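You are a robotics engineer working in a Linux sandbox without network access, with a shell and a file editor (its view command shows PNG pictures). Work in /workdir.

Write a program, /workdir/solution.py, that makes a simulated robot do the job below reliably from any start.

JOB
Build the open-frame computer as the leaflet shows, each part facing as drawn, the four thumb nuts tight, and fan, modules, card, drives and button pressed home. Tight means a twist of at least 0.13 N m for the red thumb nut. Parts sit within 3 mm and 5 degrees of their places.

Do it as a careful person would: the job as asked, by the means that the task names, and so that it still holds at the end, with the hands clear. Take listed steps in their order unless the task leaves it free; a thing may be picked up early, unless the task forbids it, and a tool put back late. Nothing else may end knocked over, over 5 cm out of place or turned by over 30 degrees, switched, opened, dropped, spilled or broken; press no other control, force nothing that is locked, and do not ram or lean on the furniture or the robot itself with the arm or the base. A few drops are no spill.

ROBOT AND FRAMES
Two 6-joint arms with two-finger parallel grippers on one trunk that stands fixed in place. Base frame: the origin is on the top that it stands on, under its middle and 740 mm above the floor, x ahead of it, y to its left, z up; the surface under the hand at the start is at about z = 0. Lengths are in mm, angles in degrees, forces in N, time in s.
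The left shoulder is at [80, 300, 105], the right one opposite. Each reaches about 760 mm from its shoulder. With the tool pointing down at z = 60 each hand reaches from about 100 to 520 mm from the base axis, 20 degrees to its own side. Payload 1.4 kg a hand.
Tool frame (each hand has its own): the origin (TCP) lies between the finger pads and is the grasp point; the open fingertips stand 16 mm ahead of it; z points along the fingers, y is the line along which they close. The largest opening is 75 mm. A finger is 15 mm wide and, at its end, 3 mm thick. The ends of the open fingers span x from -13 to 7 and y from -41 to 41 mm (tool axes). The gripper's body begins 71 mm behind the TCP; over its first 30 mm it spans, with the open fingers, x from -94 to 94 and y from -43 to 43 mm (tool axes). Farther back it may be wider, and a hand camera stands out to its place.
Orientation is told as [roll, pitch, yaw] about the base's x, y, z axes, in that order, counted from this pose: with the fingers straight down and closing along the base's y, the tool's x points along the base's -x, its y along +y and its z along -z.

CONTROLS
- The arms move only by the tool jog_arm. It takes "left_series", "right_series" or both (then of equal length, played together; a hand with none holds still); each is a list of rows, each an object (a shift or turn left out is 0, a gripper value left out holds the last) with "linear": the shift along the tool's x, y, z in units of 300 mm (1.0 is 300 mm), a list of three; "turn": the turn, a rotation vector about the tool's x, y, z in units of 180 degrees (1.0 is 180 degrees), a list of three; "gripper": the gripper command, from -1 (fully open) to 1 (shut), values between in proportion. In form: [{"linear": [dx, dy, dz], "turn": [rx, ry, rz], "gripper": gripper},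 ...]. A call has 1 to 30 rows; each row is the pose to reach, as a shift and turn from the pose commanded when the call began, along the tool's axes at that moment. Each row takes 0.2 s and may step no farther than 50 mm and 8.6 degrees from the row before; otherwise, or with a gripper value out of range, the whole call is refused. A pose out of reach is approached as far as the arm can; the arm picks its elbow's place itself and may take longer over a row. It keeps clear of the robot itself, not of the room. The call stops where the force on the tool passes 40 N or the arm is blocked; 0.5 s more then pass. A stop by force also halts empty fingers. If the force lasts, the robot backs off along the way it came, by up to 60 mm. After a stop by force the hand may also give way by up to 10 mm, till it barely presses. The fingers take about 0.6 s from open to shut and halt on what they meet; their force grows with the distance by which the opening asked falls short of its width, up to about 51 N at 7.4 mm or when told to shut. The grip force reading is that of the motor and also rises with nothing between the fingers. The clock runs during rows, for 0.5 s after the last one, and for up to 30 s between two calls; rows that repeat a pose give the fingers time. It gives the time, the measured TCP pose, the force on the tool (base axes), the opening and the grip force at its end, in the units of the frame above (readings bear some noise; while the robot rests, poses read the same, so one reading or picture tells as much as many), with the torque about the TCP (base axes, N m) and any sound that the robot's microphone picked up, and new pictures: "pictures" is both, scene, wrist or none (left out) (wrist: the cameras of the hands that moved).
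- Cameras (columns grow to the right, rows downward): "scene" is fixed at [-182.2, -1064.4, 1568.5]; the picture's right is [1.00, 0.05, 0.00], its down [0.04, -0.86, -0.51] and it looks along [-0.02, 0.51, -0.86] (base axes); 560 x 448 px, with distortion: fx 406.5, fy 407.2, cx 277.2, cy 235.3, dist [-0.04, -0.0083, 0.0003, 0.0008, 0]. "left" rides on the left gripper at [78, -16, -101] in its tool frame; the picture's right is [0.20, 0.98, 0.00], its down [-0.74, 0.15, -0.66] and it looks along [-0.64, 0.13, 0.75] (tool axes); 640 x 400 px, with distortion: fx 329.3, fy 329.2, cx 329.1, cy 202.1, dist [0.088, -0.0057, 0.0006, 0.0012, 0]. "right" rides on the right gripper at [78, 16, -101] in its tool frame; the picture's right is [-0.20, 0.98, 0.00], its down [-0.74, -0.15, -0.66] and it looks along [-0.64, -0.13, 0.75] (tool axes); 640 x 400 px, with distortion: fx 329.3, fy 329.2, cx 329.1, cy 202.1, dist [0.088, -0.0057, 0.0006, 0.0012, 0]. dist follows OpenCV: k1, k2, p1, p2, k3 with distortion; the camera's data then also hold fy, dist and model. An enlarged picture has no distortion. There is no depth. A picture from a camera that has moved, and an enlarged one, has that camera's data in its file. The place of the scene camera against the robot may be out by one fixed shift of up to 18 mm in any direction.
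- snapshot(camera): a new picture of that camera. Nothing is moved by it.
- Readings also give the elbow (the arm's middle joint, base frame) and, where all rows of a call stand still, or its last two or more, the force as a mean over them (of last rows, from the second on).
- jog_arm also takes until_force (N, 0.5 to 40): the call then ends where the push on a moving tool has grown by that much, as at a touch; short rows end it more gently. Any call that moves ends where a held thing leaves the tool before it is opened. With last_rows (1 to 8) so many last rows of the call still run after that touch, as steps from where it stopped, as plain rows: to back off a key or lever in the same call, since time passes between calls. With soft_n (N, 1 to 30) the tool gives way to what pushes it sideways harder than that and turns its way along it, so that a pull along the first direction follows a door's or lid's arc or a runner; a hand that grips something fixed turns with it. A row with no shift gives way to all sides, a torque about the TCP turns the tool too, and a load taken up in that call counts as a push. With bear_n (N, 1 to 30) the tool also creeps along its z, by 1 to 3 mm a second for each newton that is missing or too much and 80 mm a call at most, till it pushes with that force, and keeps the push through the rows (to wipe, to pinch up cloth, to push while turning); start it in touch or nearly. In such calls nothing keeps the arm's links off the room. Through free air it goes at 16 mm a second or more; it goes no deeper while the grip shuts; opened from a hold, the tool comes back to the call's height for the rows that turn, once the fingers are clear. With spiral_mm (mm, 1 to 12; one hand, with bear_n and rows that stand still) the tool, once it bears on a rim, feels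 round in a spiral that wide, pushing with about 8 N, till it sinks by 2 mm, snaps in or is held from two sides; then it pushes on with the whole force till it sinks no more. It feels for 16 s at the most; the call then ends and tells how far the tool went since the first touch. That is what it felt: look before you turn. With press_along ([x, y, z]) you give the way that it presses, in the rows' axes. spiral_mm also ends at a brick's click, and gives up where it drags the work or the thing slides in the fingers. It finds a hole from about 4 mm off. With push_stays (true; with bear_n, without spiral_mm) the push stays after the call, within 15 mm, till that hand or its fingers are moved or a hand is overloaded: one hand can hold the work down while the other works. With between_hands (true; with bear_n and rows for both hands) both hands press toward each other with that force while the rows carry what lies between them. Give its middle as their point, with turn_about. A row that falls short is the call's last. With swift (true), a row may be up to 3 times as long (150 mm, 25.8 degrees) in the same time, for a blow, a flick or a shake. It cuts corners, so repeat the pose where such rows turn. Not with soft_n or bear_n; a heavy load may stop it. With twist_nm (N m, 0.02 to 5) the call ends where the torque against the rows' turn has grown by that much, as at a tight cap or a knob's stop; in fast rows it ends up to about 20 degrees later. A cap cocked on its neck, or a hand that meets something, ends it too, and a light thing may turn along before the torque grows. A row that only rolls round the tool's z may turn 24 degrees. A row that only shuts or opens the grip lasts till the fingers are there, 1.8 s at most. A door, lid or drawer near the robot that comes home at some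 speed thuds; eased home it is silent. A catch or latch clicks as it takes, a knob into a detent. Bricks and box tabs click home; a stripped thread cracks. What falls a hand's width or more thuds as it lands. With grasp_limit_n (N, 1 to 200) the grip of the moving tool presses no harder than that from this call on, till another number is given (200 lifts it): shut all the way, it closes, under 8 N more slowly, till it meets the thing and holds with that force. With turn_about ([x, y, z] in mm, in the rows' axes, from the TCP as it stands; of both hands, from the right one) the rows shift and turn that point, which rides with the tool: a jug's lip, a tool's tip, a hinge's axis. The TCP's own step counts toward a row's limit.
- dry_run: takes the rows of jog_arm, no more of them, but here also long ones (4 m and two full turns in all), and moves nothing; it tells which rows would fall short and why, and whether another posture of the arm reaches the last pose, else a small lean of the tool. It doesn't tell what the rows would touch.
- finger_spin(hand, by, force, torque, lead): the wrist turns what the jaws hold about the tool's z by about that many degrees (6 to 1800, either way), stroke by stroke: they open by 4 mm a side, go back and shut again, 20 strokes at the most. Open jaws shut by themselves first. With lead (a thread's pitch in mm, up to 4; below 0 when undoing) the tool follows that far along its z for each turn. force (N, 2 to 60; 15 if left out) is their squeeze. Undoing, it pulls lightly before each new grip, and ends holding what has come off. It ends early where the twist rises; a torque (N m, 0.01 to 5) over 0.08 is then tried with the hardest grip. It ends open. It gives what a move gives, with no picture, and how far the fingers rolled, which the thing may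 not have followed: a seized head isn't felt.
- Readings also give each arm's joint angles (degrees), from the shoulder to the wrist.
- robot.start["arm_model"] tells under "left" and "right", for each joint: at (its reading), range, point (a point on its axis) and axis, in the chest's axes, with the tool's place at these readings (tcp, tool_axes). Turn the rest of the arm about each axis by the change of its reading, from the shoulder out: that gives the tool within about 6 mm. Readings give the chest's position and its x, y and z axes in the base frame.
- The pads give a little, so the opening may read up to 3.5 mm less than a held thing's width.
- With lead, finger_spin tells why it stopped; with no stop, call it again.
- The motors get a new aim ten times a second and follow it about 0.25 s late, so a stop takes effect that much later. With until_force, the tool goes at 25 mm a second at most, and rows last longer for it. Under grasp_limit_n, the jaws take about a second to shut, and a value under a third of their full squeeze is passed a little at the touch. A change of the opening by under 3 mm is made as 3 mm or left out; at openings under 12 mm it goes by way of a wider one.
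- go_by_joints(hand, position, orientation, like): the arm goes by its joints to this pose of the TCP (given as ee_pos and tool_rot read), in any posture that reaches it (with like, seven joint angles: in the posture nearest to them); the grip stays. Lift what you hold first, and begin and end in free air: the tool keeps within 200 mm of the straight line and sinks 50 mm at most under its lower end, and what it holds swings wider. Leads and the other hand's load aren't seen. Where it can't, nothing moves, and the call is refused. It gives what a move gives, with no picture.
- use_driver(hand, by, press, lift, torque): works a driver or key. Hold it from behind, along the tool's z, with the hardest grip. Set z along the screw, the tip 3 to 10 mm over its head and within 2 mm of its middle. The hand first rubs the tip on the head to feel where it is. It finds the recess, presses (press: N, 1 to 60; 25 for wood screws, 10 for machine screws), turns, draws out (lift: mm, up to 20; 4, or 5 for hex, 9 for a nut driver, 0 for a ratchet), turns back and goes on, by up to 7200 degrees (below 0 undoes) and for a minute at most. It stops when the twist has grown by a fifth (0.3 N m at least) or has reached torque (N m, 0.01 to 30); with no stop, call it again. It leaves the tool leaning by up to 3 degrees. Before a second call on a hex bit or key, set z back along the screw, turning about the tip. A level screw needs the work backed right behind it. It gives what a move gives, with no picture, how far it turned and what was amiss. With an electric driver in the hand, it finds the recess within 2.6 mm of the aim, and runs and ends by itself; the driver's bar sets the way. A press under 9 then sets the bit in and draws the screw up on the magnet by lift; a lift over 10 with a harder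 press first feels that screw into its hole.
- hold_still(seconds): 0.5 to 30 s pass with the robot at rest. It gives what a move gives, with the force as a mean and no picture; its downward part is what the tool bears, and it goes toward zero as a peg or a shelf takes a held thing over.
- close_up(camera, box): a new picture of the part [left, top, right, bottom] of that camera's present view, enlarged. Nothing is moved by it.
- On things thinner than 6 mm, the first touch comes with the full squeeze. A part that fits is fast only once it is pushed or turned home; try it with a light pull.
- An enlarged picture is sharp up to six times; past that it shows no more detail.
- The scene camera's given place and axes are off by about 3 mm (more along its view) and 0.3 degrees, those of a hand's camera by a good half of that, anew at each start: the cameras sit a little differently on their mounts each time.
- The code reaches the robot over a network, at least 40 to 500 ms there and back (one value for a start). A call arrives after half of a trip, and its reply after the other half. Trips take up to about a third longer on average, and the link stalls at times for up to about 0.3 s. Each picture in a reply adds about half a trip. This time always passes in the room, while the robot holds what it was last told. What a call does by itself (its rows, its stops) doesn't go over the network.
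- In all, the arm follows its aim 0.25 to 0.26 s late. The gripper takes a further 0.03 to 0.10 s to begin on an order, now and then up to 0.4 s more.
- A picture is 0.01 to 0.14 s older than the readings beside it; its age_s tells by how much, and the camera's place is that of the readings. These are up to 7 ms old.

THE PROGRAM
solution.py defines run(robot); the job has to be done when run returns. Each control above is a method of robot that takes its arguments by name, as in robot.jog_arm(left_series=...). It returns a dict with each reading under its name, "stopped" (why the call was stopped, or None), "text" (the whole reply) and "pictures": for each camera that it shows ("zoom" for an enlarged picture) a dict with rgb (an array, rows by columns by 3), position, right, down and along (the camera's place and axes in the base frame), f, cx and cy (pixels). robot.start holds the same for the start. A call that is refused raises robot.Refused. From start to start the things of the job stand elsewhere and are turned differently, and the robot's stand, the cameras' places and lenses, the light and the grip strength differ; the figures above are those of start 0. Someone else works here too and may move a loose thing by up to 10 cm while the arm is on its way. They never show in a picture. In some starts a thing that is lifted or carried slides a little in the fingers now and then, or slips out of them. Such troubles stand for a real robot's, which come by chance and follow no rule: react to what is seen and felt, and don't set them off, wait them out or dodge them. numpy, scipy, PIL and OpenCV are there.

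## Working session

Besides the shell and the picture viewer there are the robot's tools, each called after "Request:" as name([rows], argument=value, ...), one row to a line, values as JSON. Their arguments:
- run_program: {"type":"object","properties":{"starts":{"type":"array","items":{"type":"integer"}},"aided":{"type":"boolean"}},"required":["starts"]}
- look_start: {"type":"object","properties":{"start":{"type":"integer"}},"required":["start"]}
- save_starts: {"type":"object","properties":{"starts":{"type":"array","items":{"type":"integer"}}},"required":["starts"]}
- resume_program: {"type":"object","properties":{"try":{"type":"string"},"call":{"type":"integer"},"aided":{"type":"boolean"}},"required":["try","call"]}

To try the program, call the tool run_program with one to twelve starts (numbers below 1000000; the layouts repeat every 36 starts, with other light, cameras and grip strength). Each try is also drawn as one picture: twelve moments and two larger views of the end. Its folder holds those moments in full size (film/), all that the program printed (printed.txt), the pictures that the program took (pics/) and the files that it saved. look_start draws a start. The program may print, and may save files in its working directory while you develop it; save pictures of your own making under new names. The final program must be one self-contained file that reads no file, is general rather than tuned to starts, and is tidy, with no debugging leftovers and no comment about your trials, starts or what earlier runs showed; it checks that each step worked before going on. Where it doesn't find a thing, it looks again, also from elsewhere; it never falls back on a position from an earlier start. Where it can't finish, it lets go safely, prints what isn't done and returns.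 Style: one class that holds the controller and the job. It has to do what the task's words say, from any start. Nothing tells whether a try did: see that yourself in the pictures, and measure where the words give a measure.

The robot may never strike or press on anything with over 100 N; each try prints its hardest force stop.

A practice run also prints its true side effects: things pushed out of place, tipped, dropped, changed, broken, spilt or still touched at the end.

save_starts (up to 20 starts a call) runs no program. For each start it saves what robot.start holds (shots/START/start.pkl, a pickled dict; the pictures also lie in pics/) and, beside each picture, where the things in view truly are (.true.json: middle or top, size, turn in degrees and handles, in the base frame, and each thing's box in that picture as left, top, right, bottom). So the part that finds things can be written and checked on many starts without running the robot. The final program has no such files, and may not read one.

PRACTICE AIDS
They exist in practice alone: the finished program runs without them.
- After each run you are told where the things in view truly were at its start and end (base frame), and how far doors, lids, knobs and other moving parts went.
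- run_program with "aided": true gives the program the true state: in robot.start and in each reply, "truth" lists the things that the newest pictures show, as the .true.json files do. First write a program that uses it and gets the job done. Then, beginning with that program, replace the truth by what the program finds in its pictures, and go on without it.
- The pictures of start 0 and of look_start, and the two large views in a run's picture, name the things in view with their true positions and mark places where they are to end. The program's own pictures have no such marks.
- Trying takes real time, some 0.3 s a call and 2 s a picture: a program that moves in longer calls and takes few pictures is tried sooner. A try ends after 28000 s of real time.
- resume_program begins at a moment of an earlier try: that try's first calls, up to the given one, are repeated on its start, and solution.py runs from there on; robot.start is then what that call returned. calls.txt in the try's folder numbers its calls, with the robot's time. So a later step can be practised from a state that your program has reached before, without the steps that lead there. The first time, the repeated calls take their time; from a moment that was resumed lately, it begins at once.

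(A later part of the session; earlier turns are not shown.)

```bash
cd /workdir; sed -n 1,290p src/e_ctrl.py
```

```text
OFFSET, GIVE, SAG, BASE, TOOL, DRIFT = (slice(k, k + 6) for k in range(0, 36, 6))
DRIFT_COV = spread(.45, .13)
ARM_COV = block_diag(np.diag(np.r_[1.5, 2, 2.5, 3, 2.5, 4, .06, .03, .03, .05, .04, .04, .01, .3, .5, .8, .5, 1] ** 2),
                     spread([8, 6, 4], [.6, 1, .4]), spread(.8, .3), DRIFT_COV)
TILT = dict(module=(3, .3), card=(.3, 2), drive=(.3, 1))


class Builder:
    """The controller and the job."""

    def __init__(self, robot):
        self.robot, self.reply = robot, robot.start
        self.rng = np.random.default_rng(0)
        self.cov, self.paper = np.zeros((0, 0)), np.zeros(CHART.shape[:2])
        self.things, self.current, self.holds, self.snapped, self.last_seen = [], None, [], False, None
        self.arms = [self.make_arm('left', 1), self.make_arm('right', -1)]

    # ------------------------------------------------------------ readings and estimates

    def make_arm(self, name, side):
        arm = Record(name=name, side=side, home=at(60, 300 * side, 105), errors=np.zeros(36), woods=[],
                     held=None, grip=None, parked=False, synced=False, width=OPEN)
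        arm.errors[GIVE] = [-.38, -.07, -.06, -.13, -.15, -.16]
        arm.states = self.add_states(ARM_COV)
        arm.drift = slice(arm.states.stop - 6, arm.states.stop)
        reading = self.reading(arm)
        arm.read = arm.cmd = posture(arm.home, reading)
        arm.lens = self.reply['pictures'][name]
        arm.mount = arm.told_mount = inv(reading) @ camera_pose(arm.lens)
        return arm

    def add_states(self, cov):
        n = len(self.cov)
        self.cov = np.pad(self.cov, (0, len(cov)))
        self.cov[n:, n:] = cov
        return slice(n, n + len(cov))

    def add_thing(self, kind, T, cov):
        thing = Record(kind=kind, shape=SHAPES[kind], T=T, holder=None, placed=kind == 'frame',
                       origin=T, stand=None, shunned=0., merit=0., states=self.add_states(cov))
        self.things.append(thing)
        return thing

    def restart(self, thing, T, cov, holder=None):
        """Gives a thing a new pose, in the room or in a hand, and forgets what was known of it."""
        self.cov[thing.states] = self.cov[:, thing.states] = 0
        self.cov[thing.states, thing.states] = cov
        thing.T, thing.holder = T, holder

    def forget(self, thing):
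        """Gives up the place of a loose thing, and of its twin in the same stand."""
        self.last_seen = self.where(thing)
        self.things = [other for other in self.things if other.kind != thing.kind or other.placed
                       or norm(other.T[:3, 3] - thing.T[:3, 3]) > (1 if PARTS[thing.kind].stands else 60)]

    def allow_sliding(self):
        """Allows for the frame to have slid a little on the table, with all that is on it."""
        A, frame = np.zeros((len(self.cov), 6)), self.all_of('frame')[0]
        for thing in self.things:
            if thing.placed and thing.holder is None:
                A[thing.states] = adjoint(inv(thing.T) @ frame.T)
        self.cov += A @ spread([.6, .6, 0], [0, 0, .2]) @ A.T

    def all_of(self, kind):
        return [thing for thing in self.things if thing.kind == kind]

    def reading(self, arm):
        return at(*self.reply[arm.name + '_ee_pos'], *self.reply[arm.name + '_tool_rot'][::-1]) @ DOWN

    def call(self, control, **arguments):
        try:
            self.reply = getattr(self.robot, control)(**arguments)
        except self.robot.Refused as refusal:
            for arm in self.arms:
                if arm.name + '_series' in arguments or arguments.get('hand') == arm.name:
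                    arm.cmd, arm.synced = arm.read, False
            raise RuntimeError(f'the robot refuses: {refusal}') from None
        self.snapped |= 'snap' in str(self.reply.get('heard'))
        for arm in self.arms:
            arm.width = self.reply[arm.name + '_gripper_width']
            self.note_reading(arm, self.reading(arm))
            if arm.name + '_series' in arguments and (self.reply['stopped'] or 'out of reach' in self.reply['text']):
                arm.cmd, arm.synced = arm.read, False
                self.cov[arm.drift, arm.drift] += 2 * DRIFT_COV
        for arm in self.arms:
            if arm.held is not None and arm.width < .6 * PARTS[arm.held.kind].widths[arm.grip] - 1:
                self.lose(arm)
        return self.reply

    def lose(self, arm):
        thing, arm.held = arm.held, None
        self.restart(thing, self.where(thing), spread(2, 2))
        if not thing.placed:
            self.forget(thing)
        raise RuntimeError('it slipped out of the fingers')

    def note_reading(self, arm, reading):
        """The part of an arm's error that no parameter explains is forgotten as the arm moves on."""
        read = posture(arm.home, reading)
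        keep = np.exp(-np.abs(read - arm.read).sum() / 40)
        self.cov[arm.drift] *= keep
        self.cov[:, arm.drift] *= keep
        self.cov[arm.drift, arm.drift] += (1 - keep ** 2) * DRIFT_COV
        arm.errors[DRIFT] *= keep
        arm.read = read

    def lever(self, arm, q):
        """How hard the hand's weight pulls on each joint."""
        frames = chain(arm.home, q)
        return jacobian(frames, pose(p=apply(frames[6], (-35, 0, -110))))[2] / DEG / 300

    def joints(self, arm):
        x = arm.errors
        return arm.read + x[OFFSET] + x[GIVE] * (arm.cmd - arm.read) + x[SAG] * self.lever(arm, arm.read)

    def frames(self, arm, q):
        frames = chain(nudge(arm.home, arm.errors[BASE]), q)
        frames[..., 6, :, :] = frames[..., 6, :, :] @ nudge(EYE, arm.errors[TOOL] + arm.errors[DRIFT])
        return frames

    def tool(self, arm):
        return self.frames(arm, self.joints(arm))[6]

    def solve(self, arm, tool):
        return posture(nudge(arm.home, arm.errors[BASE]), tool @ inv(nudge(EYE, arm.errors[TOOL] + arm.errors[DRIFT])))

    def where(self, thing):
        return thing.T if thing.holder is None else self.tool(thing.holder) @ thing.T

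    def sensitivity(self, arm, T):
        """How a frame that rides on the arm's tool depends on all the states."""
        H = np.zeros((6, len(self.cov)))
        if arm is not None:
            frames = self.frames(arm, self.joints(arm))
            J, tool = jacobian(frames, T), adjoint(inv(T) @ frames[6])
            H[:, arm.states] = np.c_[J, J * (arm.cmd - arm.read), J * self.lever(arm, arm.read),
                                     adjoint(inv(T) @ arm.home), tool, tool]
        return H

    def correct(self, H, info, pull):
        """The Kalman update for a measurement given by its information matrix and vector."""
        gain = self.cov @ H.T @ inv(np.eye(len(H)) + info @ H @ self.cov @ H.T)
        change = gain @ pull
        self.cov -= gain @ info @ H @ self.cov
        self.cov = (self.cov + self.cov.T) / 2
        for arm in self.arms:
            arm.errors += change[arm.states]
        for thing in self.things:
            thing.T = nudge(thing.T, change[thing.states])

    # ------------------------------------------------------------ looking

    def take(self, arm, point=None, size=60.):
        """A picture from the arm's camera; with a point, an enlarged one that is so many mm wide there."""
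        if point is None:
            picture = self.robot.snapshot(camera=arm.name)['pictures'][arm.name]
        else:
            wide, X = arm.lens, apply(inv(self.camera(arm)), point)
            whole = np.array(wide['rgb'].shape[1::-1])
            half = whole / 2 * np.clip(wide['f'] * size / max(X[2], 1) / whole[0], 1 / 6, 1)
            slope = X[:2] / max(X[2], 1)
            middle = np.clip(wide['f'] * slope * (1 + wide['dist'][0] * slope @ slope) + [wide['cx'], wide['cy']],
                             half, whole - half)
            picture = self.robot.close_up(camera=arm.name, box=np.r_[middle - half, middle + half].tolist())['pictures']['zoom']
        self.note_reading(arm, camera_pose(picture) @ inv(arm.told_mount))
        view = make_view(picture)
        view.arm, view.grippers = arm, [gripper_shape(each.width) for each in self.arms]
        view.up = self.camera(arm)[2, :3]
        return view

    def scene(self, view, without=None):
        """All that is known, in the frame of the view's camera."""
        seen = inv(self.camera(view.arm))
        return ([(gripper, seen @ self.tool(arm)) for gripper, arm in zip(view.grippers, self.arms)]
                + [(thing.shape, seen @ self.where(thing)) for thing in self.things if thing is not without])

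    def camera(self, arm):
        return self.tool(arm) @ arm.mount

    def expect(self, arm, thing):
        """Where the arm's camera should see a thing, and how that depends on all the states."""
        W = self.where(thing)
        H = self.sensitivity(thing.holder, W) - self.sensitivity(arm, W)
        H[:, thing.states] += np.eye(6)
        return inv(self.camera(arm)) @ W, H

    def upset(self, thing=None, arm=None):
        """The covariance, over all states, of a sudden shift of a thing and of a fault in what is known of an arm."""
        cov = np.zeros(self.cov.shape)
        if thing is not None and thing.holder is None:
            cov[thing.states, thing.states] = spread([3, 3, 2], [3, 3, 5]) * min(1, 60 / thing.shape.radius)
        elif thing is not None:
            A = adjoint(inv(thing.T) @ at(z=PAD))
            cov[thing.states, thing.states] = A @ spread([3, .3, 3], [1, 6, 1.5]) @ A.T
        if arm is not None:
            cov[arm.states, arm.states] = .08 * ARM_COV
        return cov

    def learn(self, view, thing, found):
        """Updates all states with a fit."""
        prior, H = self.expect(view.arm, thing)
        eye = apply(inv(found.M), (0, 0, 0))
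        ray = np.r_[eye * (norm(eye) * .2 / view.f + .25) / thing.shape.radius, 0, 0, 0]
        soften = inv(np.eye(6) + found.info @ (spread(.1, 7 / thing.shape.radius) + np.outer(ray, ray)))
        self.correct(H, soften @ found.info, soften @ (found.pull + found.info @ between(prior, found.M)))

    def measure(self, view, thing, upset=None):
        """Fits a thing to a view, and learns from it if the fit is good; a mediocre fit is tried again with the upset
        allowed for. Returns the fit, or None if too little shows."""
        (prior, H), others = self.expect(view.arm, thing), self.scene(view, thing)
        cov = H @ self.cov @ H.T + spread(.2, .1)
        found = fit(view, thing.shape, prior, cov, others, self.rng)
        if found is None or found.count < 20:
            return None
        if upset is not None and found.score < .65:
            shifted = fit(view, thing.shape, prior, cov + H @ upset @ H.T, others, self.rng)
            if shifted is not None and shifted.good and shifted.score > found.score + .08 and shifted.count > .7 * found.count:
                self.cov += upset
                found = shifted
        if found.good:
            self.learn(view, thing, found)
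        return found

    def look(self, arm, things, point=None, size=60., subject=None):
        """Measures things in a new picture and returns the kinds made out. The subject may have shifted.
        In a wide picture the first large thing also puts the arm's calibration to the test."""
        view, seen, untested = self.take(arm, point, size), set(), point is None
        for thing in things:
            upset = self.upset(None, arm) if untested and thing.holder is None else None
            if thing is subject and thing.holder is not self.partner(arm):
                upset = self.upset(thing)
            found = self.measure(view, thing, upset)
            untested &= found is None or found.count < 100
            if found is not None and found.good:
                seen.add(thing.kind)
        return seen

    def calibrate_mount(self, arm):
        """Finds where the camera sits from the outline of the open fingers."""
        view = self.take(arm, apply(self.tool(arm), (0, 0, -4)), 115)
        found = fit(view, gripper_shape(arm.width, 1.), inv(arm.mount), spread(2, .1), [], self.rng)
        if found is not None and found.score > .4:
            arm.mount = inv(found.M)
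        return found is not None and found.score > .4

    # ------------------------------------------------------------ room to move

    def slack(self, arm, q):
        """Degrees left to the nearest joint limit."""
        both = np.stack([q, q - arm.errors[OFFSET]])
        return np.nan_to_num(np.minimum(both - LOW, HIGH - both).min((0, -1)), nan=-99)

    def balls(self, arm, q, width, load=None):
        """Balls that fill the arm, its hand and a load (shape, pose in the hand) for each posture, their radii, and
        the gap that is left before the robot holds that hand off its upper arm or chest, or the wrist passes over its base."""
        q, hand = np.reshape(q, (-1, 6)), hand_balls(width, arm.side)
        if load is not None:
            hand = np.r_[hand, np.insert(apply(load[1], load[0].hull), 3, 0, 1)]
        frames, told = self.frames(arm, q), chain(EYE, q - arm.errors[OFFSET])
        links = np.stack([(frames[:, link] @ np.r_[p, 1.])[:, :3] for link, p, _ in ARM_BALLS], 1)
        X = apply(inv(told[:, 1]) @ told[:, 6], hand[:, :3])
        flange = apply(arm.home @ told[:, 6], [(-44, 0, -90), (-44, 0, -128)])
        own = np.min([(norm(X - np.clip(X, 0, [0, 0, 264])) - hand[:, 3]).min(1) - 52,
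                      norm(flange - np.clip(flange, [-20, 0, 0], [-20, 0, 165])).min(1) - 100,
                      (inv(told[:, 0]) @ told[:, 4])[:, 0, 3] / 2 - 30], 0)
        return np.concatenate([links, apply(frames[:, 6], hand[:, :3])], 1), np.r_[[r for _, _, r in ARM_BALLS], hand[:, 3]], own

    def obstacles(self, arm, moved=(), other=None, parked=False):
        """Boxes round all that the arm must not touch. moved: pairs of a thing and another pose for it, or None;
        other: another posture and opening for the other arm."""
        poses = [[at(z=-50), at(-12, 0, 20), at(-12, 0, 50), at(-12, 0, 450)]]
        halves = [[(2000, 2000, 50), (52, 52, 20), (46, 46, 50), (30, 30, 400)]]
        for each in self.arms:
            poses.append([each.home @ at(z=-70), each.home @ at(z=-100)])
            halves.append([(38, 38, 35), (38, 102, 12)])
        for thing in self.things:
            T = next((T for one, T in moved if one is thing), None if thing.holder is arm else self.where(thing))
            if T is not None:
                poses.append(T @ thing.shape.box_poses)
                halves.append(thing.shape.box_halves)
        partner = self.partner(arm)
        centres, radii, _ = self.balls(partner, *(other or ((self.parking(partner), 0) if parked else
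                                                           (self.joints(partner), partner.width))))
        back = inv(np.concatenate(poses))
        return Record(turns=back[:, :3, :3].transpose(0, 2, 1), shifts=back[:, :3, 3], halves=np.concatenate(halves),
                      centres=centres[0], radii=radii)

    def partner(self, arm):
        return self.arms[arm is self.arms[0]]
```

```bash
cd /workdir; sed -n 290,530p src/e_ctrl.py
```

```text
    def clearance(self, arm, q, width, room, load=None, wary=False):
        """The narrowest gap between the arm and the obstacles, up to 30 mm, for each posture. If wary, the thick
        parts of the arm count as thicker still."""
        centres, radii, own = self.balls(arm, q, width, load)
        radii, n = radii + wary * np.clip(.5 * radii - .7, 0, 8), len(ARM_BALLS)
        return np.minimum(2 * own, [min(gap(room, points[2:n], radii[2:n]), gap(room, points[n:], radii[n:])) for points in centres])

    def load(self, arm):
        return None if arm.held is None else (arm.held.shape, arm.held.T)

    def route(self, arm, goal, width, roundabout):
        """Postures that lead to the goal with room to spare, or None."""
        start, room, load = self.joints(arm), self.obstacles(arm), self.load(arm)
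        ends = self.frames(arm, np.array([start, goal]))[:, 6, :3, 3]
        tight = self.clearance(arm, [start, goal], width, room, load)

        def free(a, b, margin):
            q = np.linspace(a, b, int(np.abs((b - a) * [8, 8, 6, 4.5, 3.5, 2]).sum() / 14) + 2)
            away = cdist(self.frames(arm, q)[:, 6, :3, 3], ends)
            need = np.minimum((np.minimum(tight * .7, tight - 1.5) + .25 * away).min(1), margin)
            order = self.rng.permutation(len(q))
            return all((self.clearance(arm, q[k], width, room, load) >= need[k]).all()
                       for k in np.array_split(order, len(q) // 6 + 1))

        def raised(q):
            T = self.frames(arm, q)[6]
            lifted = self.solve(arm, at(z=self.rng.uniform(20, 110)) @ T)
            if self.rng.random() < .5 or self.slack(arm, lifted) < 2:
                lifted = q + self.rng.uniform([-8, -35, -20, -30, -8, -15], [8, 0, 25, 10, 8, 15]) * self.rng.uniform(.2, 1.3)
            return np.clip(lifted, LOW + 8, HIGH - 8)

        for margin in (22, 14, 8):
            if not roundabout and free(start, goal, margin):
                return [goal]
            trees = [[[start]], [[goal]]]
            for attempt in range(70):
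                grow, far = trees[attempt % 2], trees[1 - attempt % 2]
                branch = grow[self.rng.integers(len(grow)) if attempt > 12 else 0]
                q = raised(branch[-1] + (far[0][0] - branch[-1]) * self.rng.choice([0, 0, .5 * self.rng.random()]))
                if free(branch[-1], q, margin):
                    grow.append(branch + [q])
                    for twig in sorted(far, key=lambda twig: norm(twig[-1] - q))[:3]:
                        if free(q, twig[-1], margin):
                            path = grow[-1] + twig[::-1]
                            return (path[::-1] if attempt % 2 else path)[1:]
        return None

    # ------------------------------------------------------------ moving

    def series(self, arm, commands):
        steps = [between(chain(arm.home, arm.cmd)[6], T) for T in chain(arm.home, commands)[:, 6]]
        return {arm.name + '_series': [dict(linear=(s[:3] / 300).tolist(), turn=(s[3:] / np.pi).tolist()) for s in steps]}

    def permits(self, arm, postures):
        """Whether the robot, which keeps well clear of itself, would let the arm go through these postures."""
        knots = [self.joints(arm), *postures]
        path = np.concatenate([np.linspace(a, b, 30 // len(postures) + 1)[1:] for a, b in zip(knots, knots[1:])])
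        try:
            return 'would meet' not in self.robot.dry_run(**self.series(arm, [self.command(arm, q, 0) for q in path]))['text']
        except self.robot.Refused:
            return True

    def drive(self, arm, commands, **options):
        """Sends joint commands as rows. Returns whether all of them ran."""
        arm.parked, dense, last = False, [], arm.cmd
        for q in commands:
            step = between(*chain(arm.home, [last, q])[:, 6])
            rows = max(norm(step[:3]) / 45, norm(step[3:]) / DEG / 7.5) / (3 if options.get('swift') else 1)
            dense += list(np.linspace(last, q, int(rows) + 2)[1:])
            last = q
        for k in range(0, len(dense), 30):
            series, arm.cmd = self.series(arm, dense[k:k + 30]), dense[k:k + 30][-1]
            self.call('jog_arm', **series, **options)
            if arm.cmd is arm.read:
                return False
        return True

    def go_to(self, arm, command):
        """Lets the robot take the arm to a posture, without regard to the room."""
        T = chain(arm.home, command)[6]
        angles = Rotation.from_matrix((T @ DOWN)[:3, :3]).as_euler('xyz', degrees=True)
        arm.cmd = command
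        self.call('go_by_joints', hand=arm.name, position=T[:3, 3].tolist(), orientation=angles.tolist())
        arm.synced = True

    def sync(self, arm):
        """Makes the commanded pose known again; only in free air."""
        try:
            self.go_to(arm, arm.cmd)
        except RuntimeError:
            self.drive(arm, [posture(arm.home, at(20, 0, 20) @ chain(arm.home, arm.cmd)[6])])
            self.go_to(arm, arm.read)

    def set_fingers(self, arm, width, **options):
        value = float(np.clip(1 - 2 * width / OPEN, -1, 1))
        self.call('jog_arm', **{arm.name + '_series': [dict(gripper=value)]}, **options)

    def friction(self, arm, q):
        """How far the command leads each joint when it moves down (first row) and up."""
        return FRICTION + FRICTION_BY_LOAD * np.abs(self.lever(arm, q))

    def burden(self, arm, q):
        """How far the command leads each joint to bear what is held."""
        if arm.held is None:
            return 0
        centre = apply(self.frames(arm, q)[6] @ arm.held.T, arm.held.shape.middle)
        return -PARTS[arm.held.kind].weight * self.thrust(arm, q, centre)

    def thrust(self, arm, q, point, force=(0, 0, -1)):
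        """How far the command leads each joint to push with a force at a point of the room."""
        return np.array(force) @ jacobian(self.frames(arm, q), pose(p=point))[:3] / DEG / STIFFNESS

    def command(self, arm, q, direction, extra=0.):
        """The command that drags each joint up (1) or down (-1) to this posture, or lets it rest there (0)."""
        x, friction = arm.errors, self.friction(arm, q)
        lead = friction.mean(0) + direction * (np.ptp(friction, axis=0) / 2 + extra) + self.burden(arm, q)
        return np.clip(q - x[OFFSET] - x[SAG] * self.lever(arm, q) + (1 - x[GIVE]) * lead, LOW, HIGH)

    def follow(self, arm, postures, speed=28., rest=2):
        """Goes through postures at up to so many mm a row, slowly at both ends."""
        knots = np.array([self.joints(arm)] + list(postures))
        fine = np.concatenate([np.linspace(a, b, 12, endpoint=False) for a, b in zip(knots, knots[1:])] + [knots[-1:]])
        tools = chain(arm.home, fine)[:, 6]
        strides = np.maximum(norm(np.diff(tools[:, :3, 3], axis=0)), 3.5 * norm(np.diff(tools[:, :3, :3], axis=0).reshape(-1, 9)) / DEG)
        along, marks = np.r_[0, np.cumsum(strides + 1e-6)], [0.]
        while marks[-1] < along[-1]:
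            marks.append(marks[-1] + min(speed, 6 + .7 * marks[-1], 2.5 + .4 * (along[-1] - marks[-1])))
        path = np.stack([np.interp(marks[1:], along, column) for column in fine.T], 1)
        q, direction, commands = knots[0], np.zeros(6), []
        for goal in path:
            going = np.abs(goal - q) > .08
            q, direction = np.where(going, goal, q), np.where(going, np.sign(goal - q), direction)
            commands.append(self.command(arm, q, direction))
        return self.drive(arm, commands + commands[-1:] * rest + [self.command(arm, q, 0)] * (rest > 0))

    def slide(self, arm, goal, speed=8., rest=2):
        """Takes the tool straight to a pose."""
        T = self.tool(arm)
        step = between(T, goal)
        q = self.solve(arm, np.array([nudge(T, step * u) for u in np.linspace(0, 1, int(norm(step[:3]) / 8) + 2)[1:]]))
        q = q[np.cumprod(self.slack(arm, q) > -3) > 0]
        return len(q) > 0 and self.follow(arm, q, speed, rest)

    def travel(self, arm, goal, width=None, beyond=()):
        """Takes the arm to a posture by a free way, provided that it can go on from there to the postures beyond."""
        self.sync(arm)
        for attempt in range(4):
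            path = self.route(arm, goal, max(arm.width, width or 0), attempt > 0)
            if path is None:
                break
            if self.permits(arm, [*path, *beyond]):
                return self.follow(arm, path)
        return False

    def settle(self, arm, T, goal, allowed, dip=False, tries=6):
        """Small moves of the surest joints till the frame T on the tool is at the goal, to within what is allowed
        along and about its axes (mm, degrees); with dip, till a dip would take it there. Returns the moves made."""
        allowed, extra = np.array(allowed) * [1, 1, 1, DEG, DEG, DEG], np.zeros(6)
        subsets = np.array(list(itertools.product((0, 1), repeat=6)))
        for attempt in range(tries):
            q = self.joints(arm)
            frames = self.frames(arm, q)
            error, J = between(frames[6] @ T, goal) / allowed, jacobian(frames, frames[6] @ T) / allowed[:, None]
            if dip:
                error, J = error - J[:, 1] * error[2] / J[2, 1], J - np.outer(J[:, 1], J[2] / J[2, 1])
            J = J * subsets[:, None]
            moves = np.linalg.solve(J.transpose(0, 2, 1) @ J + .1 * np.eye(6), (error @ J)[..., None])
            costs = (((J @ moves)[..., 0] - error) ** 2).sum(1) + ((J * SCATTER) ** 2).sum((1, 2)) * .4
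            if np.abs(error).max() < 1 or costs.argmin() == 0:
                return attempt
            move = moves[costs.argmin(), :, 0]
            direction = np.sign(move) * (np.abs(move) > .02)
            if not self.drive(arm, [self.command(arm, q + move, direction, extra)] * 3 + [self.command(arm, q + move, 0)]):
                break
            if norm(self.reply[arm.name + '_force']) > 12:
                break
            extra = np.clip(extra + .5 * direction * (q + move - self.joints(arm)), -.2, .6)
        return tries

    def dip(self, arm, T, depth):
        """Lowers the frame T on the tool by the shoulder alone, which keeps it from straying."""
        q, shoulder = self.joints(arm), np.eye(6)[1]
        frames = self.frames(arm, q)
        angle = -depth / jacobian(frames, frames[6] @ T)[2, 1]
        steps = np.r_[np.linspace(0, angle, int(abs(depth) / 2.5) + 2), angle]
        return self.drive(arm, [self.command(arm, q + step * shoulder, shoulder * np.sign(angle)) for step in steps])

    def insight(self, arm, tool, thing):
        """The information about a held thing that a close view would give with the arm's tool at this pose."""
        camera, holder = tool @ arm.mount, thing.holder
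        M = inv(camera) @ self.where(thing)
        f = np.clip(320 * M[2, 3] / (thing.shape.radius + 15), 330, 1950)
        view = Record(f=f, centre=[320, 200] - f * M[:2, 3] / max(M[2, 3], 1), up=camera[2, :3],
                      valid=np.pad(np.ones((400, 640), bool), 1))
        others = [(gripper_shape(arm.width), tool), (gripper_shape(holder.width), self.tool(holder))]
        others += [(one.shape, one.T) for one in self.things if one.placed]
        e = visible_edges(view, thing.shape, M, [(model, inv(camera) @ T) for model, T in others], 100)
        return weighted_slopes(view, e, e.weight / 2 * np.clip(norm(e.change) ** 2, .05, 1)) @ e.J

    def vantages(self, arm, point):
        """Random postures in which the camera has a point in view beside the fingers, its distances and lines of sight."""
        bearing = np.arctan2(*(point - arm.home[:3, 3])[1::-1]) / DEG
        q = self.rng.uniform([bearing - 60, -50, -40, -70, -60, -100], [bearing + 60, 50, 60, 75, 60, 100], (12000, 6))
        cameras = self.frames(arm, q)[:, 6] @ arm.mount
        distance = norm(point - cameras[:, :3, 3])
        sight = (point - cameras[:, :3, 3]) / distance[:, None]
        x, y, z = np.einsum('ni,nij->jn', sight, cameras[:, :3, :3])
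        usable = (self.slack(arm, q) > 6) & (np.abs(x) < .5) & (z > 0) & (y > -.42) & (y < .6 * np.abs(x) - .25) & (sight[:, 2] < -.22)
        return q[usable], distance[usable], sight[usable]

    def watch(self, arm, point, thing, allowed):
        """Puts the arm's camera where it best sees what the other arm holds over a point, if it can."""
        other, room = self.partner(arm), self.obstacles(arm, [(thing, None)])
        q, distance, sight = self.vantages(arm, point)
        tools, first = self.frames(arm, q)[:, 6], point - self.camera(other)[:3, 3]
        usable = (norm(tools[:, :2, 3] - point[:2]) > 170) & (tools[:, 2, 3] > 70)
        costs = distance / 150 + sight[:, 2] ** 2 + norm(q - self.joints(arm)) / 300
        aslant = 3 * (sight @ first / norm(first)) ** 2 + 2 * (sight[:, :2] @ first[:2] / norm(first[:2])) ** 2
        known, options = self.insight(other, self.tool(other), thing) + inv(spread(3, 3)), []
        for k in sorted(np.flatnonzero(usable), key=lambda k: costs[k] + aslant[k] * (1, .2)[k % 2] + .5 * (1 - k % 2)):
            if len(options) < 36 and self.clearance(arm, q[k], arm.width, room)[0] > 28:
                line = point - sight[k] * np.geomspace(7, distance[k], 50)[:, None]
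                hidden = np.clip(3 - gap(room, line, .08 * norm(line - point)), 0, 8)
                doubt = np.sqrt(np.diag(inv(known + self.insight(arm, tools[k], thing))) / np.diag(allowed))
                options.append((costs[k] + aslant[k] / 3 + hidden / 2 + 2 * norm(doubt), k))
        return any(self.travel(arm, q[k]) for _, k in sorted(options)[:2])

    def parking(self, arm):
        return np.array([45. * arm.side, -14, 0, 80, 0, 0])

    def park(self, arm):
        if not arm.parked:
            if not self.travel(arm, self.parking(arm)) and self.tool(arm)[2, 3] > 170:
                self.go_to(arm, self.parking(arm))
            arm.parked = norm(self.joints(arm) - self.parking(arm)) < 20
        if arm.held is None and arm.width > 3:
            self.set_fingers(arm, 0)
```

```bash
cd /workdir; cat src/f_find.py src/g_plan.py
```

```text
    # ------------------------------------------------------------ finding the parts

    def missing(self):
        return list(KIT - Counter(thing.kind for thing in self.things))

    def read_colours(self, view):
        """Judges the view's colours against the table's. Returns whether the table's colour is known."""
        arm, camera, (height, width) = view.arm, self.camera(view.arm), view.valid.shape
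        v, u = np.mgrid[1:height:3, 1:width:3]
        sight = rays(view, np.c_[u.ravel(), v.ravel()])
        down = sight @ camera[:3, :3].T
        masks = (cast(self.scene(view)[:2], sight, view.up)[1] >= 0,
                 on_table(camera[:3, 3] - down * camera[2, 3] / np.minimum(down[:, 2:], -1e-3)))
        hands, table = (cv2.resize(cv2.dilate(mask.reshape(u.shape).astype(np.uint8), np.ones((3, 3))), (width, height)) > 0
                        for mask in masks)
        view.open = view.valid & ~hands
        view.unexplained = view.open & table
        tones = np.log(cv2.GaussianBlur(view.rgb.astype(np.float32), (0, 0), .6) + 10) @ OPPONENT.T.astype(np.float32)
        wood = tones[view.unexplained & (tones[..., 1] > .12) & (tones[..., 2] > .2)]
        if len(wood) > 5000:
            arm.woods.append(np.median(wood, 0))
        if arm.woods:
            view.maps = colour_maps(tones - np.median(arm.woods[-1:] * (len(arm.woods) // 2) + arm.woods, 0))
        return bool(arm.woods)

    def recognise(self, view, sought, T, place, agreement):
        """Checks a spotted part by its edges, then takes it for a known thing or a new one. Returns the thing, or None."""
        arm, kind, model = view.arm, sought.kind, SHAPES[sought.kind]
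        back, turns, W = inv(self.camera(arm)), PARTS[kind].turns if kind in PARTS else [EYE], T @ place
        known = min((thing for thing in self.all_of(kind) if thing.holder is None and not any(thing is one for one in view.matched)),
                    key=lambda thing: norm(thing.T[:3, 3] - W[:3, 3]), default=None)
        if known is not None:
            W = min((W @ turn for turn in turns), key=lambda turned: norm(between(known.T, turned)[3:]))
        H = self.sensitivity(arm, W)
        doubt, tilt = np.sqrt(np.diag(H @ self.cov @ H.T)), np.array(TILT.get(kind, (.15, .15)))
        lean = np.eye(3) + np.outer(*2 * [inv(back @ W)[:3, 3] / norm(inv(back @ W)[:3, 3])]) * (doubt[2] / (.05 * model.radius + 1.5)) ** 2
        cov = block_diag(lean * (.05 * model.radius + 1.5) ** 2, np.diag((np.r_[tilt + .4, 5] * DEG + doubt[3:]) ** 2))
        others = self.scene(view)[:2] + [(one, back @ T @ there) for one, there in sought.members if there is not place]
        found = fit(view, model, back @ W, cov, others, self.rng)
        self.note('spotted', view, (kind, agreement, found, W))
        if found is None or found.count < 15 or not found.good or found.score < .42 or found.score * agreement < CONVINCING:
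            return None
        if known is not None:
            prior, H = self.expect(arm, known)
            step, room = between(prior, found.M), H @ self.cov @ H.T + inv(found.info + inv(cov)) + spread(.7, .5)
            step[5] *= len(turns) < 5
            if step @ inv(room) @ step > 35:
                if norm(step[:3]) < 18 + .1 * model.radius and norm(step[3:]) < 12 * DEG:
                    self.cov += self.upset(None if known.placed else known, arm)
                else:
                    known = None
        if known is None:
            A = adjoint(pose(W[:3, :3].T @ T[:3, :3]))
            known = self.add_thing(kind, W, A @ spread([40, 40, .4], [*tilt, 15]) @ A.T)
        self.learn(view, known, found)
        known.merit, known.stand = min(known.merit + found.score * agreement, 1.2), sought.stand and (sought.stand, place)
        return known

    def discover(self, view, patterns, patience=2):
        """Finds things in a wide view by their colours."""
        view.matched = []
        for sought in patterns if self.read_colours(view) else ():
            camera, found, failed = self.camera(view.arm), [], []
            for agreement, T in spot(view, camera, sought, self.rng):
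                steps = [between(T, other) for other in failed]
                if agreement < .45 or len(failed) >= patience:
                    break
                if (any(norm(between(T, other)[:3]) < 1.2 * sought.radius for other in found)
                        or any(norm(step[:3]) < .15 * sought.radius and (abs(step[5]) < .3 or sought.radius < 25) for step in steps)):
                    continue
                count = len(view.matched)
                for place in sought.places:
                    corrected = level(self.camera(view.arm) @ inv(camera) @ T)
                    view.matched += filter(None, [self.recognise(view, sought, corrected, place, agreement)])
                (found if len(view.matched) > count else failed).append(T)
                if len(view.matched) > count:
                    hull = np.concatenate([apply(inv(camera) @ T @ place, model.hull) for model, place in sought.members])
                    outline = cv2.convexHull(project(view, hull[hull[:, 2] > 20]).astype(np.int32))
                    view.unexplained &= cv2.fillConvexPoly(np.zeros(view.open.shape, np.uint8), outline, 1) == 0
            self.weed(view, sought.kind)
        if view.arm.woods:
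            self.chart(view)

    def weed(self, view, kind):
        """Drops the least convincing things of a kind where they overlap or are too many."""
        for thing in self.all_of(kind):
            X = apply(inv(self.camera(view.arm)) @ self.where(thing), thing.shape.hull)
            if not any(thing is one for one in view.matched) and X[:, 2].min() > 20 and lookup(view.open, project(view, X)).mean() > .9:
                thing.merit *= .6
        kept = []
        for thing in sorted(self.all_of(kind), key=lambda one: -one.merit - 9 * (one.holder is not None or one.placed and kind != 'frame')):
            if len(kept) < KIT[kind] and all(norm(self.where(thing)[:3, 3] - self.where(one)[:3, 3]) > 13 for one in kept):
                kept.append(thing)
            else:
                self.things = [one for one in self.things if one is not thing]

    def add_stands(self):
        """Puts a stand under each part that has lately been seen to rest on one."""
        for thing in [thing for thing in self.things if thing.stand]:
            (kind, place), thing.stand = thing.stand, None
            self.things = [other for other in self.things if other.kind != kind]
            self.add_thing(kind, level(thing.T @ inv(place)), spread([3, 3, .3], [.15, .15, 2]))

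    def chart(self, view):
        """Adds to a map of the table where a view shows paper and where wood."""
        X = apply(inv(self.camera(view.arm)), CHART)
        paper = view.open * (view.maps[list(TONES).index('white')] - view.maps[0])
        self.paper += lookup(paper, project(view, X)) * (X[..., 2] > 20)

    def add_leaflet(self):
        """Puts the leaflet, which only stands in the way, where the map shows paper along its foot and wood round it."""
        foot = np.arange(-200, 201, 10) - 96j
        probes = np.r_[foot + 8j, foot + 24j, foot - 10j, [side * x - 85j for side in (-1, 1) for x in range(218, 260, 4)]]
        signs, best = np.where(np.arange(len(probes)) < 2 * len(foot), 1, -1), np.array([580., 0, -90])
        for reach in ([130, 600, 40], [15, 60, 5]):
            guesses = best + self.rng.uniform(-1, 1, (40000, 3)) * reach
            points = (guesses[:, :2] @ [1, 1j])[:, None] + np.exp(1j * guesses[:, 2:] * DEG) * probes
            best = guesses[(lookup(np.tanh(self.paper), np.stack([points.real, points.imag + 900], -1) / 5) @ signs).argmax()]
        self.add_thing('leaflet', at(*best[:2], 0, best[2]), spread(0, 0))

    def survey(self, arm, roll, patterns, phase=0.):
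        """Sweeps the camera over the arm's half of the table."""
        for swing in (np.arange(-100, 101, 28.5) + phase) * arm.side * np.sign(roll):
            T = arm.home @ at(yaw=swing) @ at(285 - 45 * (abs(swing) > 60), 0, 75, 0, -16) @ at(yaw=roll * arm.side) @ DOWN
            if self.travel(arm, self.solve(arm, T)):
                self.discover(self.take(arm), patterns)

    def overlook(self, point, height=230):
        """Takes a camera to some place from which it looks down on a point. Returns its arm, or None."""
        for arm in sorted(self.free_arms(), key=lambda arm: norm(arm.home[:3, 3] - point) * self.rng.uniform(1, 1.3)):
            q, distance, sight = self.vantages(arm, point)
            room, costs = self.obstacles(arm), np.abs(distance - height) / 60 + 3 * sight[:, 2] + self.rng.random(len(q))
            for k in np.argsort(costs)[:30]:
                if self.frames(arm, q[k])[6, 2, 3] > height / 2 + 15 and self.clearance(arm, q[k], arm.width, room)[0] > 28:
                    if self.travel(arm, q[k]):
                        return arm
                    break

    def search(self, kinds):
        """Looks again till all things of these kinds are known: where one was last seen, then everywhere."""
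        def done():
            return not set(kinds) & set(self.missing())

        patterns = [sought for sought in DELIVERED + LEFT_OVER
                    if sum(thing.placed for thing in self.all_of(sought.kind)) + len(sought.places) <= KIT[sought.kind]]
        for spread_out in (0, 0, 50, 80, 80, 120, 120):
            if self.last_seen is not None and not done():
                arm = self.overlook(np.r_[self.last_seen[:2, 3] + self.rng.normal(0, spread_out, 2), 10])
                if arm is not None:
                    self.discover(self.take(arm), patterns, 4)
        for arm, roll in itertools.product(self.free_arms(), (-50, 20, 95)):
            if not done():
                self.park(self.partner(arm))
                self.survey(arm, roll, patterns, self.rng.uniform(-14, 14))
        self.add_stands()

    def follow_frame(self):
        """Finds the frame again after it has been moved, and takes all that is on it along."""
        frame = self.all_of('frame')[0]
        old, load = frame.T, [thing for thing in self.things if thing.placed and thing is not frame]
        sought = pattern('frame', 'black', [at(z=PLATE_Z)], None, [(thing.shape, inv(level(old)) @ thing.T) for thing in load])
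        self.things = [thing for thing in self.things if not thing.placed]
        for spread_out in (0, 30, 60, 60, 90, 90):
            arm = None if self.all_of('frame') else self.overlook(old[:3, 3] + self.rng.normal(0, [spread_out, spread_out, 0]))
            if arm is not None:
                self.discover(self.take(arm), [sought], 4)
        found = self.all_of('frame')
        for thing in load if found else ():
            self.restart(thing, found[0].T @ inv(old) @ thing.T, spread(1, .5))
        self.things += load + [frame] * (not found)

    def free_arms(self):
        return [arm for arm in self.arms if arm.held is None]

    def begin(self):
        for arm in self.arms:
            self.sync(arm)
            self.calibrate_mount(arm)
            self.slide(arm, at(-50, 0, 45) @ self.tool(arm), 15)
            self.set_fingers(arm, 0)
            self.park(arm)
        for arm in self.arms:
            for roll in (-85, 85):
                self.survey(arm, roll, DELIVERED)
            self.park(arm)
        self.add_leaflet()
        self.search(KIT)
    # ------------------------------------------------------------ choosing grips and ways

    def reach_cost(self, arm, tools, lift):
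        """How hard it is to reach tool poses, back off from them and lift from them."""
        stops = np.stack([tools, tools @ at(z=-BACK), at(z=lift) @ tools])
        slack = self.slack(arm, self.solve(arm, stops)).min(0)
        return np.where(slack > 2.5, 3 * np.exp(-np.maximum(slack, 0) / 7), np.inf)

    def crowding(self, arm, tool, width, room):
        """What it costs to work this close to other things."""
        q = self.solve(arm, np.array([tool, tool @ at(z=-BACK / 2), tool @ at(z=-BACK)]))
        least = self.clearance(arm, q, width, room, wary=True).min()
        if least > 0:
            return 3 * np.exp(-least / 2)
        return 3 - least if least > -8 and self.clearance(arm, q, width, room).min() > 0 else np.inf

    def opening(self, thing, width, putting=False):
        return np.minimum(width + 2 * (3.5 if putting else PARTS[thing.kind].play), OPEN)

    def all_grips(self, thing):
        """The grips on a thing, the one with which it is held as it has come to be."""
        tools = PARTS[thing.kind].grips.copy()
        if thing.holder is not None:
            tools[thing.holder.grip] = inv(thing.T)
        return tools

    def station(self, thing, T, putting):
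        """The costs of taking a thing from T, or putting it there, for each arm (rows) and grip, and a function that
        tells for one of them what crowding adds and which way round the thing is best put."""
        part, rooms = PARTS[thing.kind], [self.obstacles(arm, [(thing, T)], parked=True) for arm in self.arms]
        tools = T @ (part.turns if putting else EYE[None]) @ self.all_grips(thing)[:, None]
        costs = np.array([self.reach_cost(arm, tools, part.mouth + 18 if putting else part.rise + 5) for arm in self.arms])
        costs += (part.costs / 2 + 4 * putting * part.aside + 5 * (1 + tools[:, 0, 2, 2]))[:, None]

        @functools.cache
        def crowded(side, k):
            width = self.opening(thing, part.widths[k], putting)
            (turn,), cost = cheapest(costs[side, k], lambda turn: self.crowding(self.arms[side], at(z=2) @ tools[k, turn],
                                                                                width, rooms[side]))
            return np.inf if cost == np.inf else cost - costs[side, k].min(), part.turns[turn]

        return costs.min(2) + thing.shunned, crowded

    def outset(self, thing):
        """As station, for a thing where it is now."""
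        if thing.holder is None:
            return self.station(thing, thing.T, False)
        costs = np.full((2, len(PARTS[thing.kind].grips)), np.inf)
        costs[int(thing.holder.side < 0), thing.holder.grip] = 0
        return costs, lambda side, k: (0, EYE)

    def carriage(self, taking, putting):
        """The best arm and grip for two stations, and its cost."""
        def extra(side, k):
            cost = taking[1](side, k)[0]
            return cost + putting[1](side, k)[0] if cost < np.inf else cost

        (side, k), cost = cheapest(taking[0] + putting[0], extra)
        return Record(cost=cost, holds=[(self.arms[side], k)], spot=None)

    def relay(self, thing, taking, putting):
        """The best way to a spot on the table from which the thing can be taken on with another grip or arm."""
        part, room = PARTS[thing.kind], self.obstacles(self.arms[0], [(thing, None)], parked=True)
        spots = [at(x, y, 0, yaw) for x, y, yaw in self.rng.uniform([120, -450, 0], [450, 450, 360], (500, 3))]
        free = np.array([gap(room, T[None, :3, 3] + [0, 0, 90], np.array([60.])) > 0 and
                         gap(room, apply(at(z=31) @ T, thing.shape.hull), np.zeros(len(thing.shape.hull))) >= 30 for T in spots])
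        spots = np.array(spots)[free][:200]
        tools = spots[:, None] @ self.all_grips(thing)
        there = np.stack([self.reach_cost(arm, tools, 25) + 5 * (1 + tools[..., 2, 2]) for arm in self.arms], 1)
        alike = cdist((part.turns[:, None] @ part.grips).reshape(-1, 16), part.grips.reshape(-1, 16)).argmin(1)
        first = taking[0][:, alike.reshape(len(part.turns), -1)].min(1)
        ways = {}

        def extra(s):
            ways[s] = self.carriage(taking, self.station(thing, spots[s], True))
            return ways[s].cost + self.carriage(self.station(thing, spots[s], False), putting).cost - costs[s]

        costs = (there + first).min((1, 2)) + (there + putting[0]).min((1, 2))
        (s,), cost = cheapest(costs, extra, 8)
        return Record(cost=cost + 4, holds=ways[s].holds if cost < np.inf else [], spot=spots[s])

    def meeting(self, thing, left, right):
        """The best pose in the air at which both arms can hold a thing with these grips, and its cost."""
        part, grips, count = PARTS[thing.kind], self.all_grips(thing)[[left, right]], 5000
        poses = np.tile(EYE, (count, 1, 1))
        poses[:, :3, :3] = Rotation.random(count, self.rng).as_matrix()
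        poses[:, :3, 3] = self.rng.uniform([220, -90, 190], [440, 90, 340], (count, 3)) - poses[:, :3, :3] @ thing.shape.middle
        costs = sum(self.reach_cost(arm, poses @ grip, 0) for arm, grip in zip(self.arms, grips))
        width = self.opening(thing, part.widths[left])

        def extra(k):
            q = [self.solve(arm, poses[k] @ grip) for arm, grip in zip(self.arms, grips)]
            rooms = [self.obstacles(arm, [(thing, poses[k])], other=(q[1 - side], width)) for side, arm in enumerate(self.arms)]
            return sum(self.crowding(arm, poses[k] @ grip, width, room) for arm, grip, room in zip(self.arms, grips, rooms))

        (k,), cost = cheapest(costs, extra, 6)
        return poses[k], cost

    def passage(self, thing, taking, putting):
        """The best chain of hands and grips that pass a thing on in the air."""
        part, gaps = PARTS[thing.kind], hand_gaps(thing.kind)
        passing = np.where(gaps > 2, 4 + 5 * np.exp(-np.maximum(gaps, 0) / 12) + (part.costs + part.costs[:, None]) / 4, np.inf)
        first, last, known = taking[0].copy(), putting[0].copy(), set()
        for _ in range(300):
            layers = [first]
            for _ in range(3):
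                layers.append(np.array([(passing + layers[-1][1]).min(1), (passing.T + layers[-1][0]).min(1)]))
            totals = np.array(layers[1:]) + last
            count, side, k = np.unravel_index(totals.argmin(), totals.shape)
            if totals.min() == np.inf:
                break
            holds = [(side, k)]
            for layer in layers[count::-1]:
                side, k = 1 - side, ((passing.T if side else passing)[k] + layer[1 - side]).argmin()
                holds.insert(0, (side, k))
            pairs = [(a[1], b[1]) if a[0] == 0 else (b[1], a[1]) for a, b in zip(holds, holds[1:])]
            checks = [(first, holds[0], lambda *hold: taking[1](*hold)), (last, holds[-1], lambda *hold: putting[1](*hold))]
            checks += [(passing, pair, lambda *pair: self.meeting(thing, *pair)[::-1]) for pair in pairs]
            checks = [(costs, index, check) for costs, index, check in checks if (id(costs), index) not in known]
            if not checks:
                return Record(cost=totals.min(), holds=[(self.arms[side], k) for side, k in holds], spot=None)
            costs, index, check = checks[0]
            known.add((id(costs), index))
            extra = check(*index)[0]
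            costs[index] += max(extra - 1.5, 0) if costs is passing else extra
        return Record(cost=np.inf)

    def best_way(self, things, goal):
        """Which of these things to take to the goal, and how."""
        stations = [(thing, self.outset(thing), self.station(thing, goal, True)) for thing in things]
        ways = [(self.carriage(taking, putting), thing) for thing, taking, putting in stations]
        if min(way.cost for way, _ in ways) > (9 if PARTS[things[0].kind].stands else 14):
            detour = self.relay if PARTS[things[0].kind].stands else self.passage
            ways += [(detour(*station), station[0]) for station in stations]
        return min(ways, key=lambda way: way[0].cost)
```

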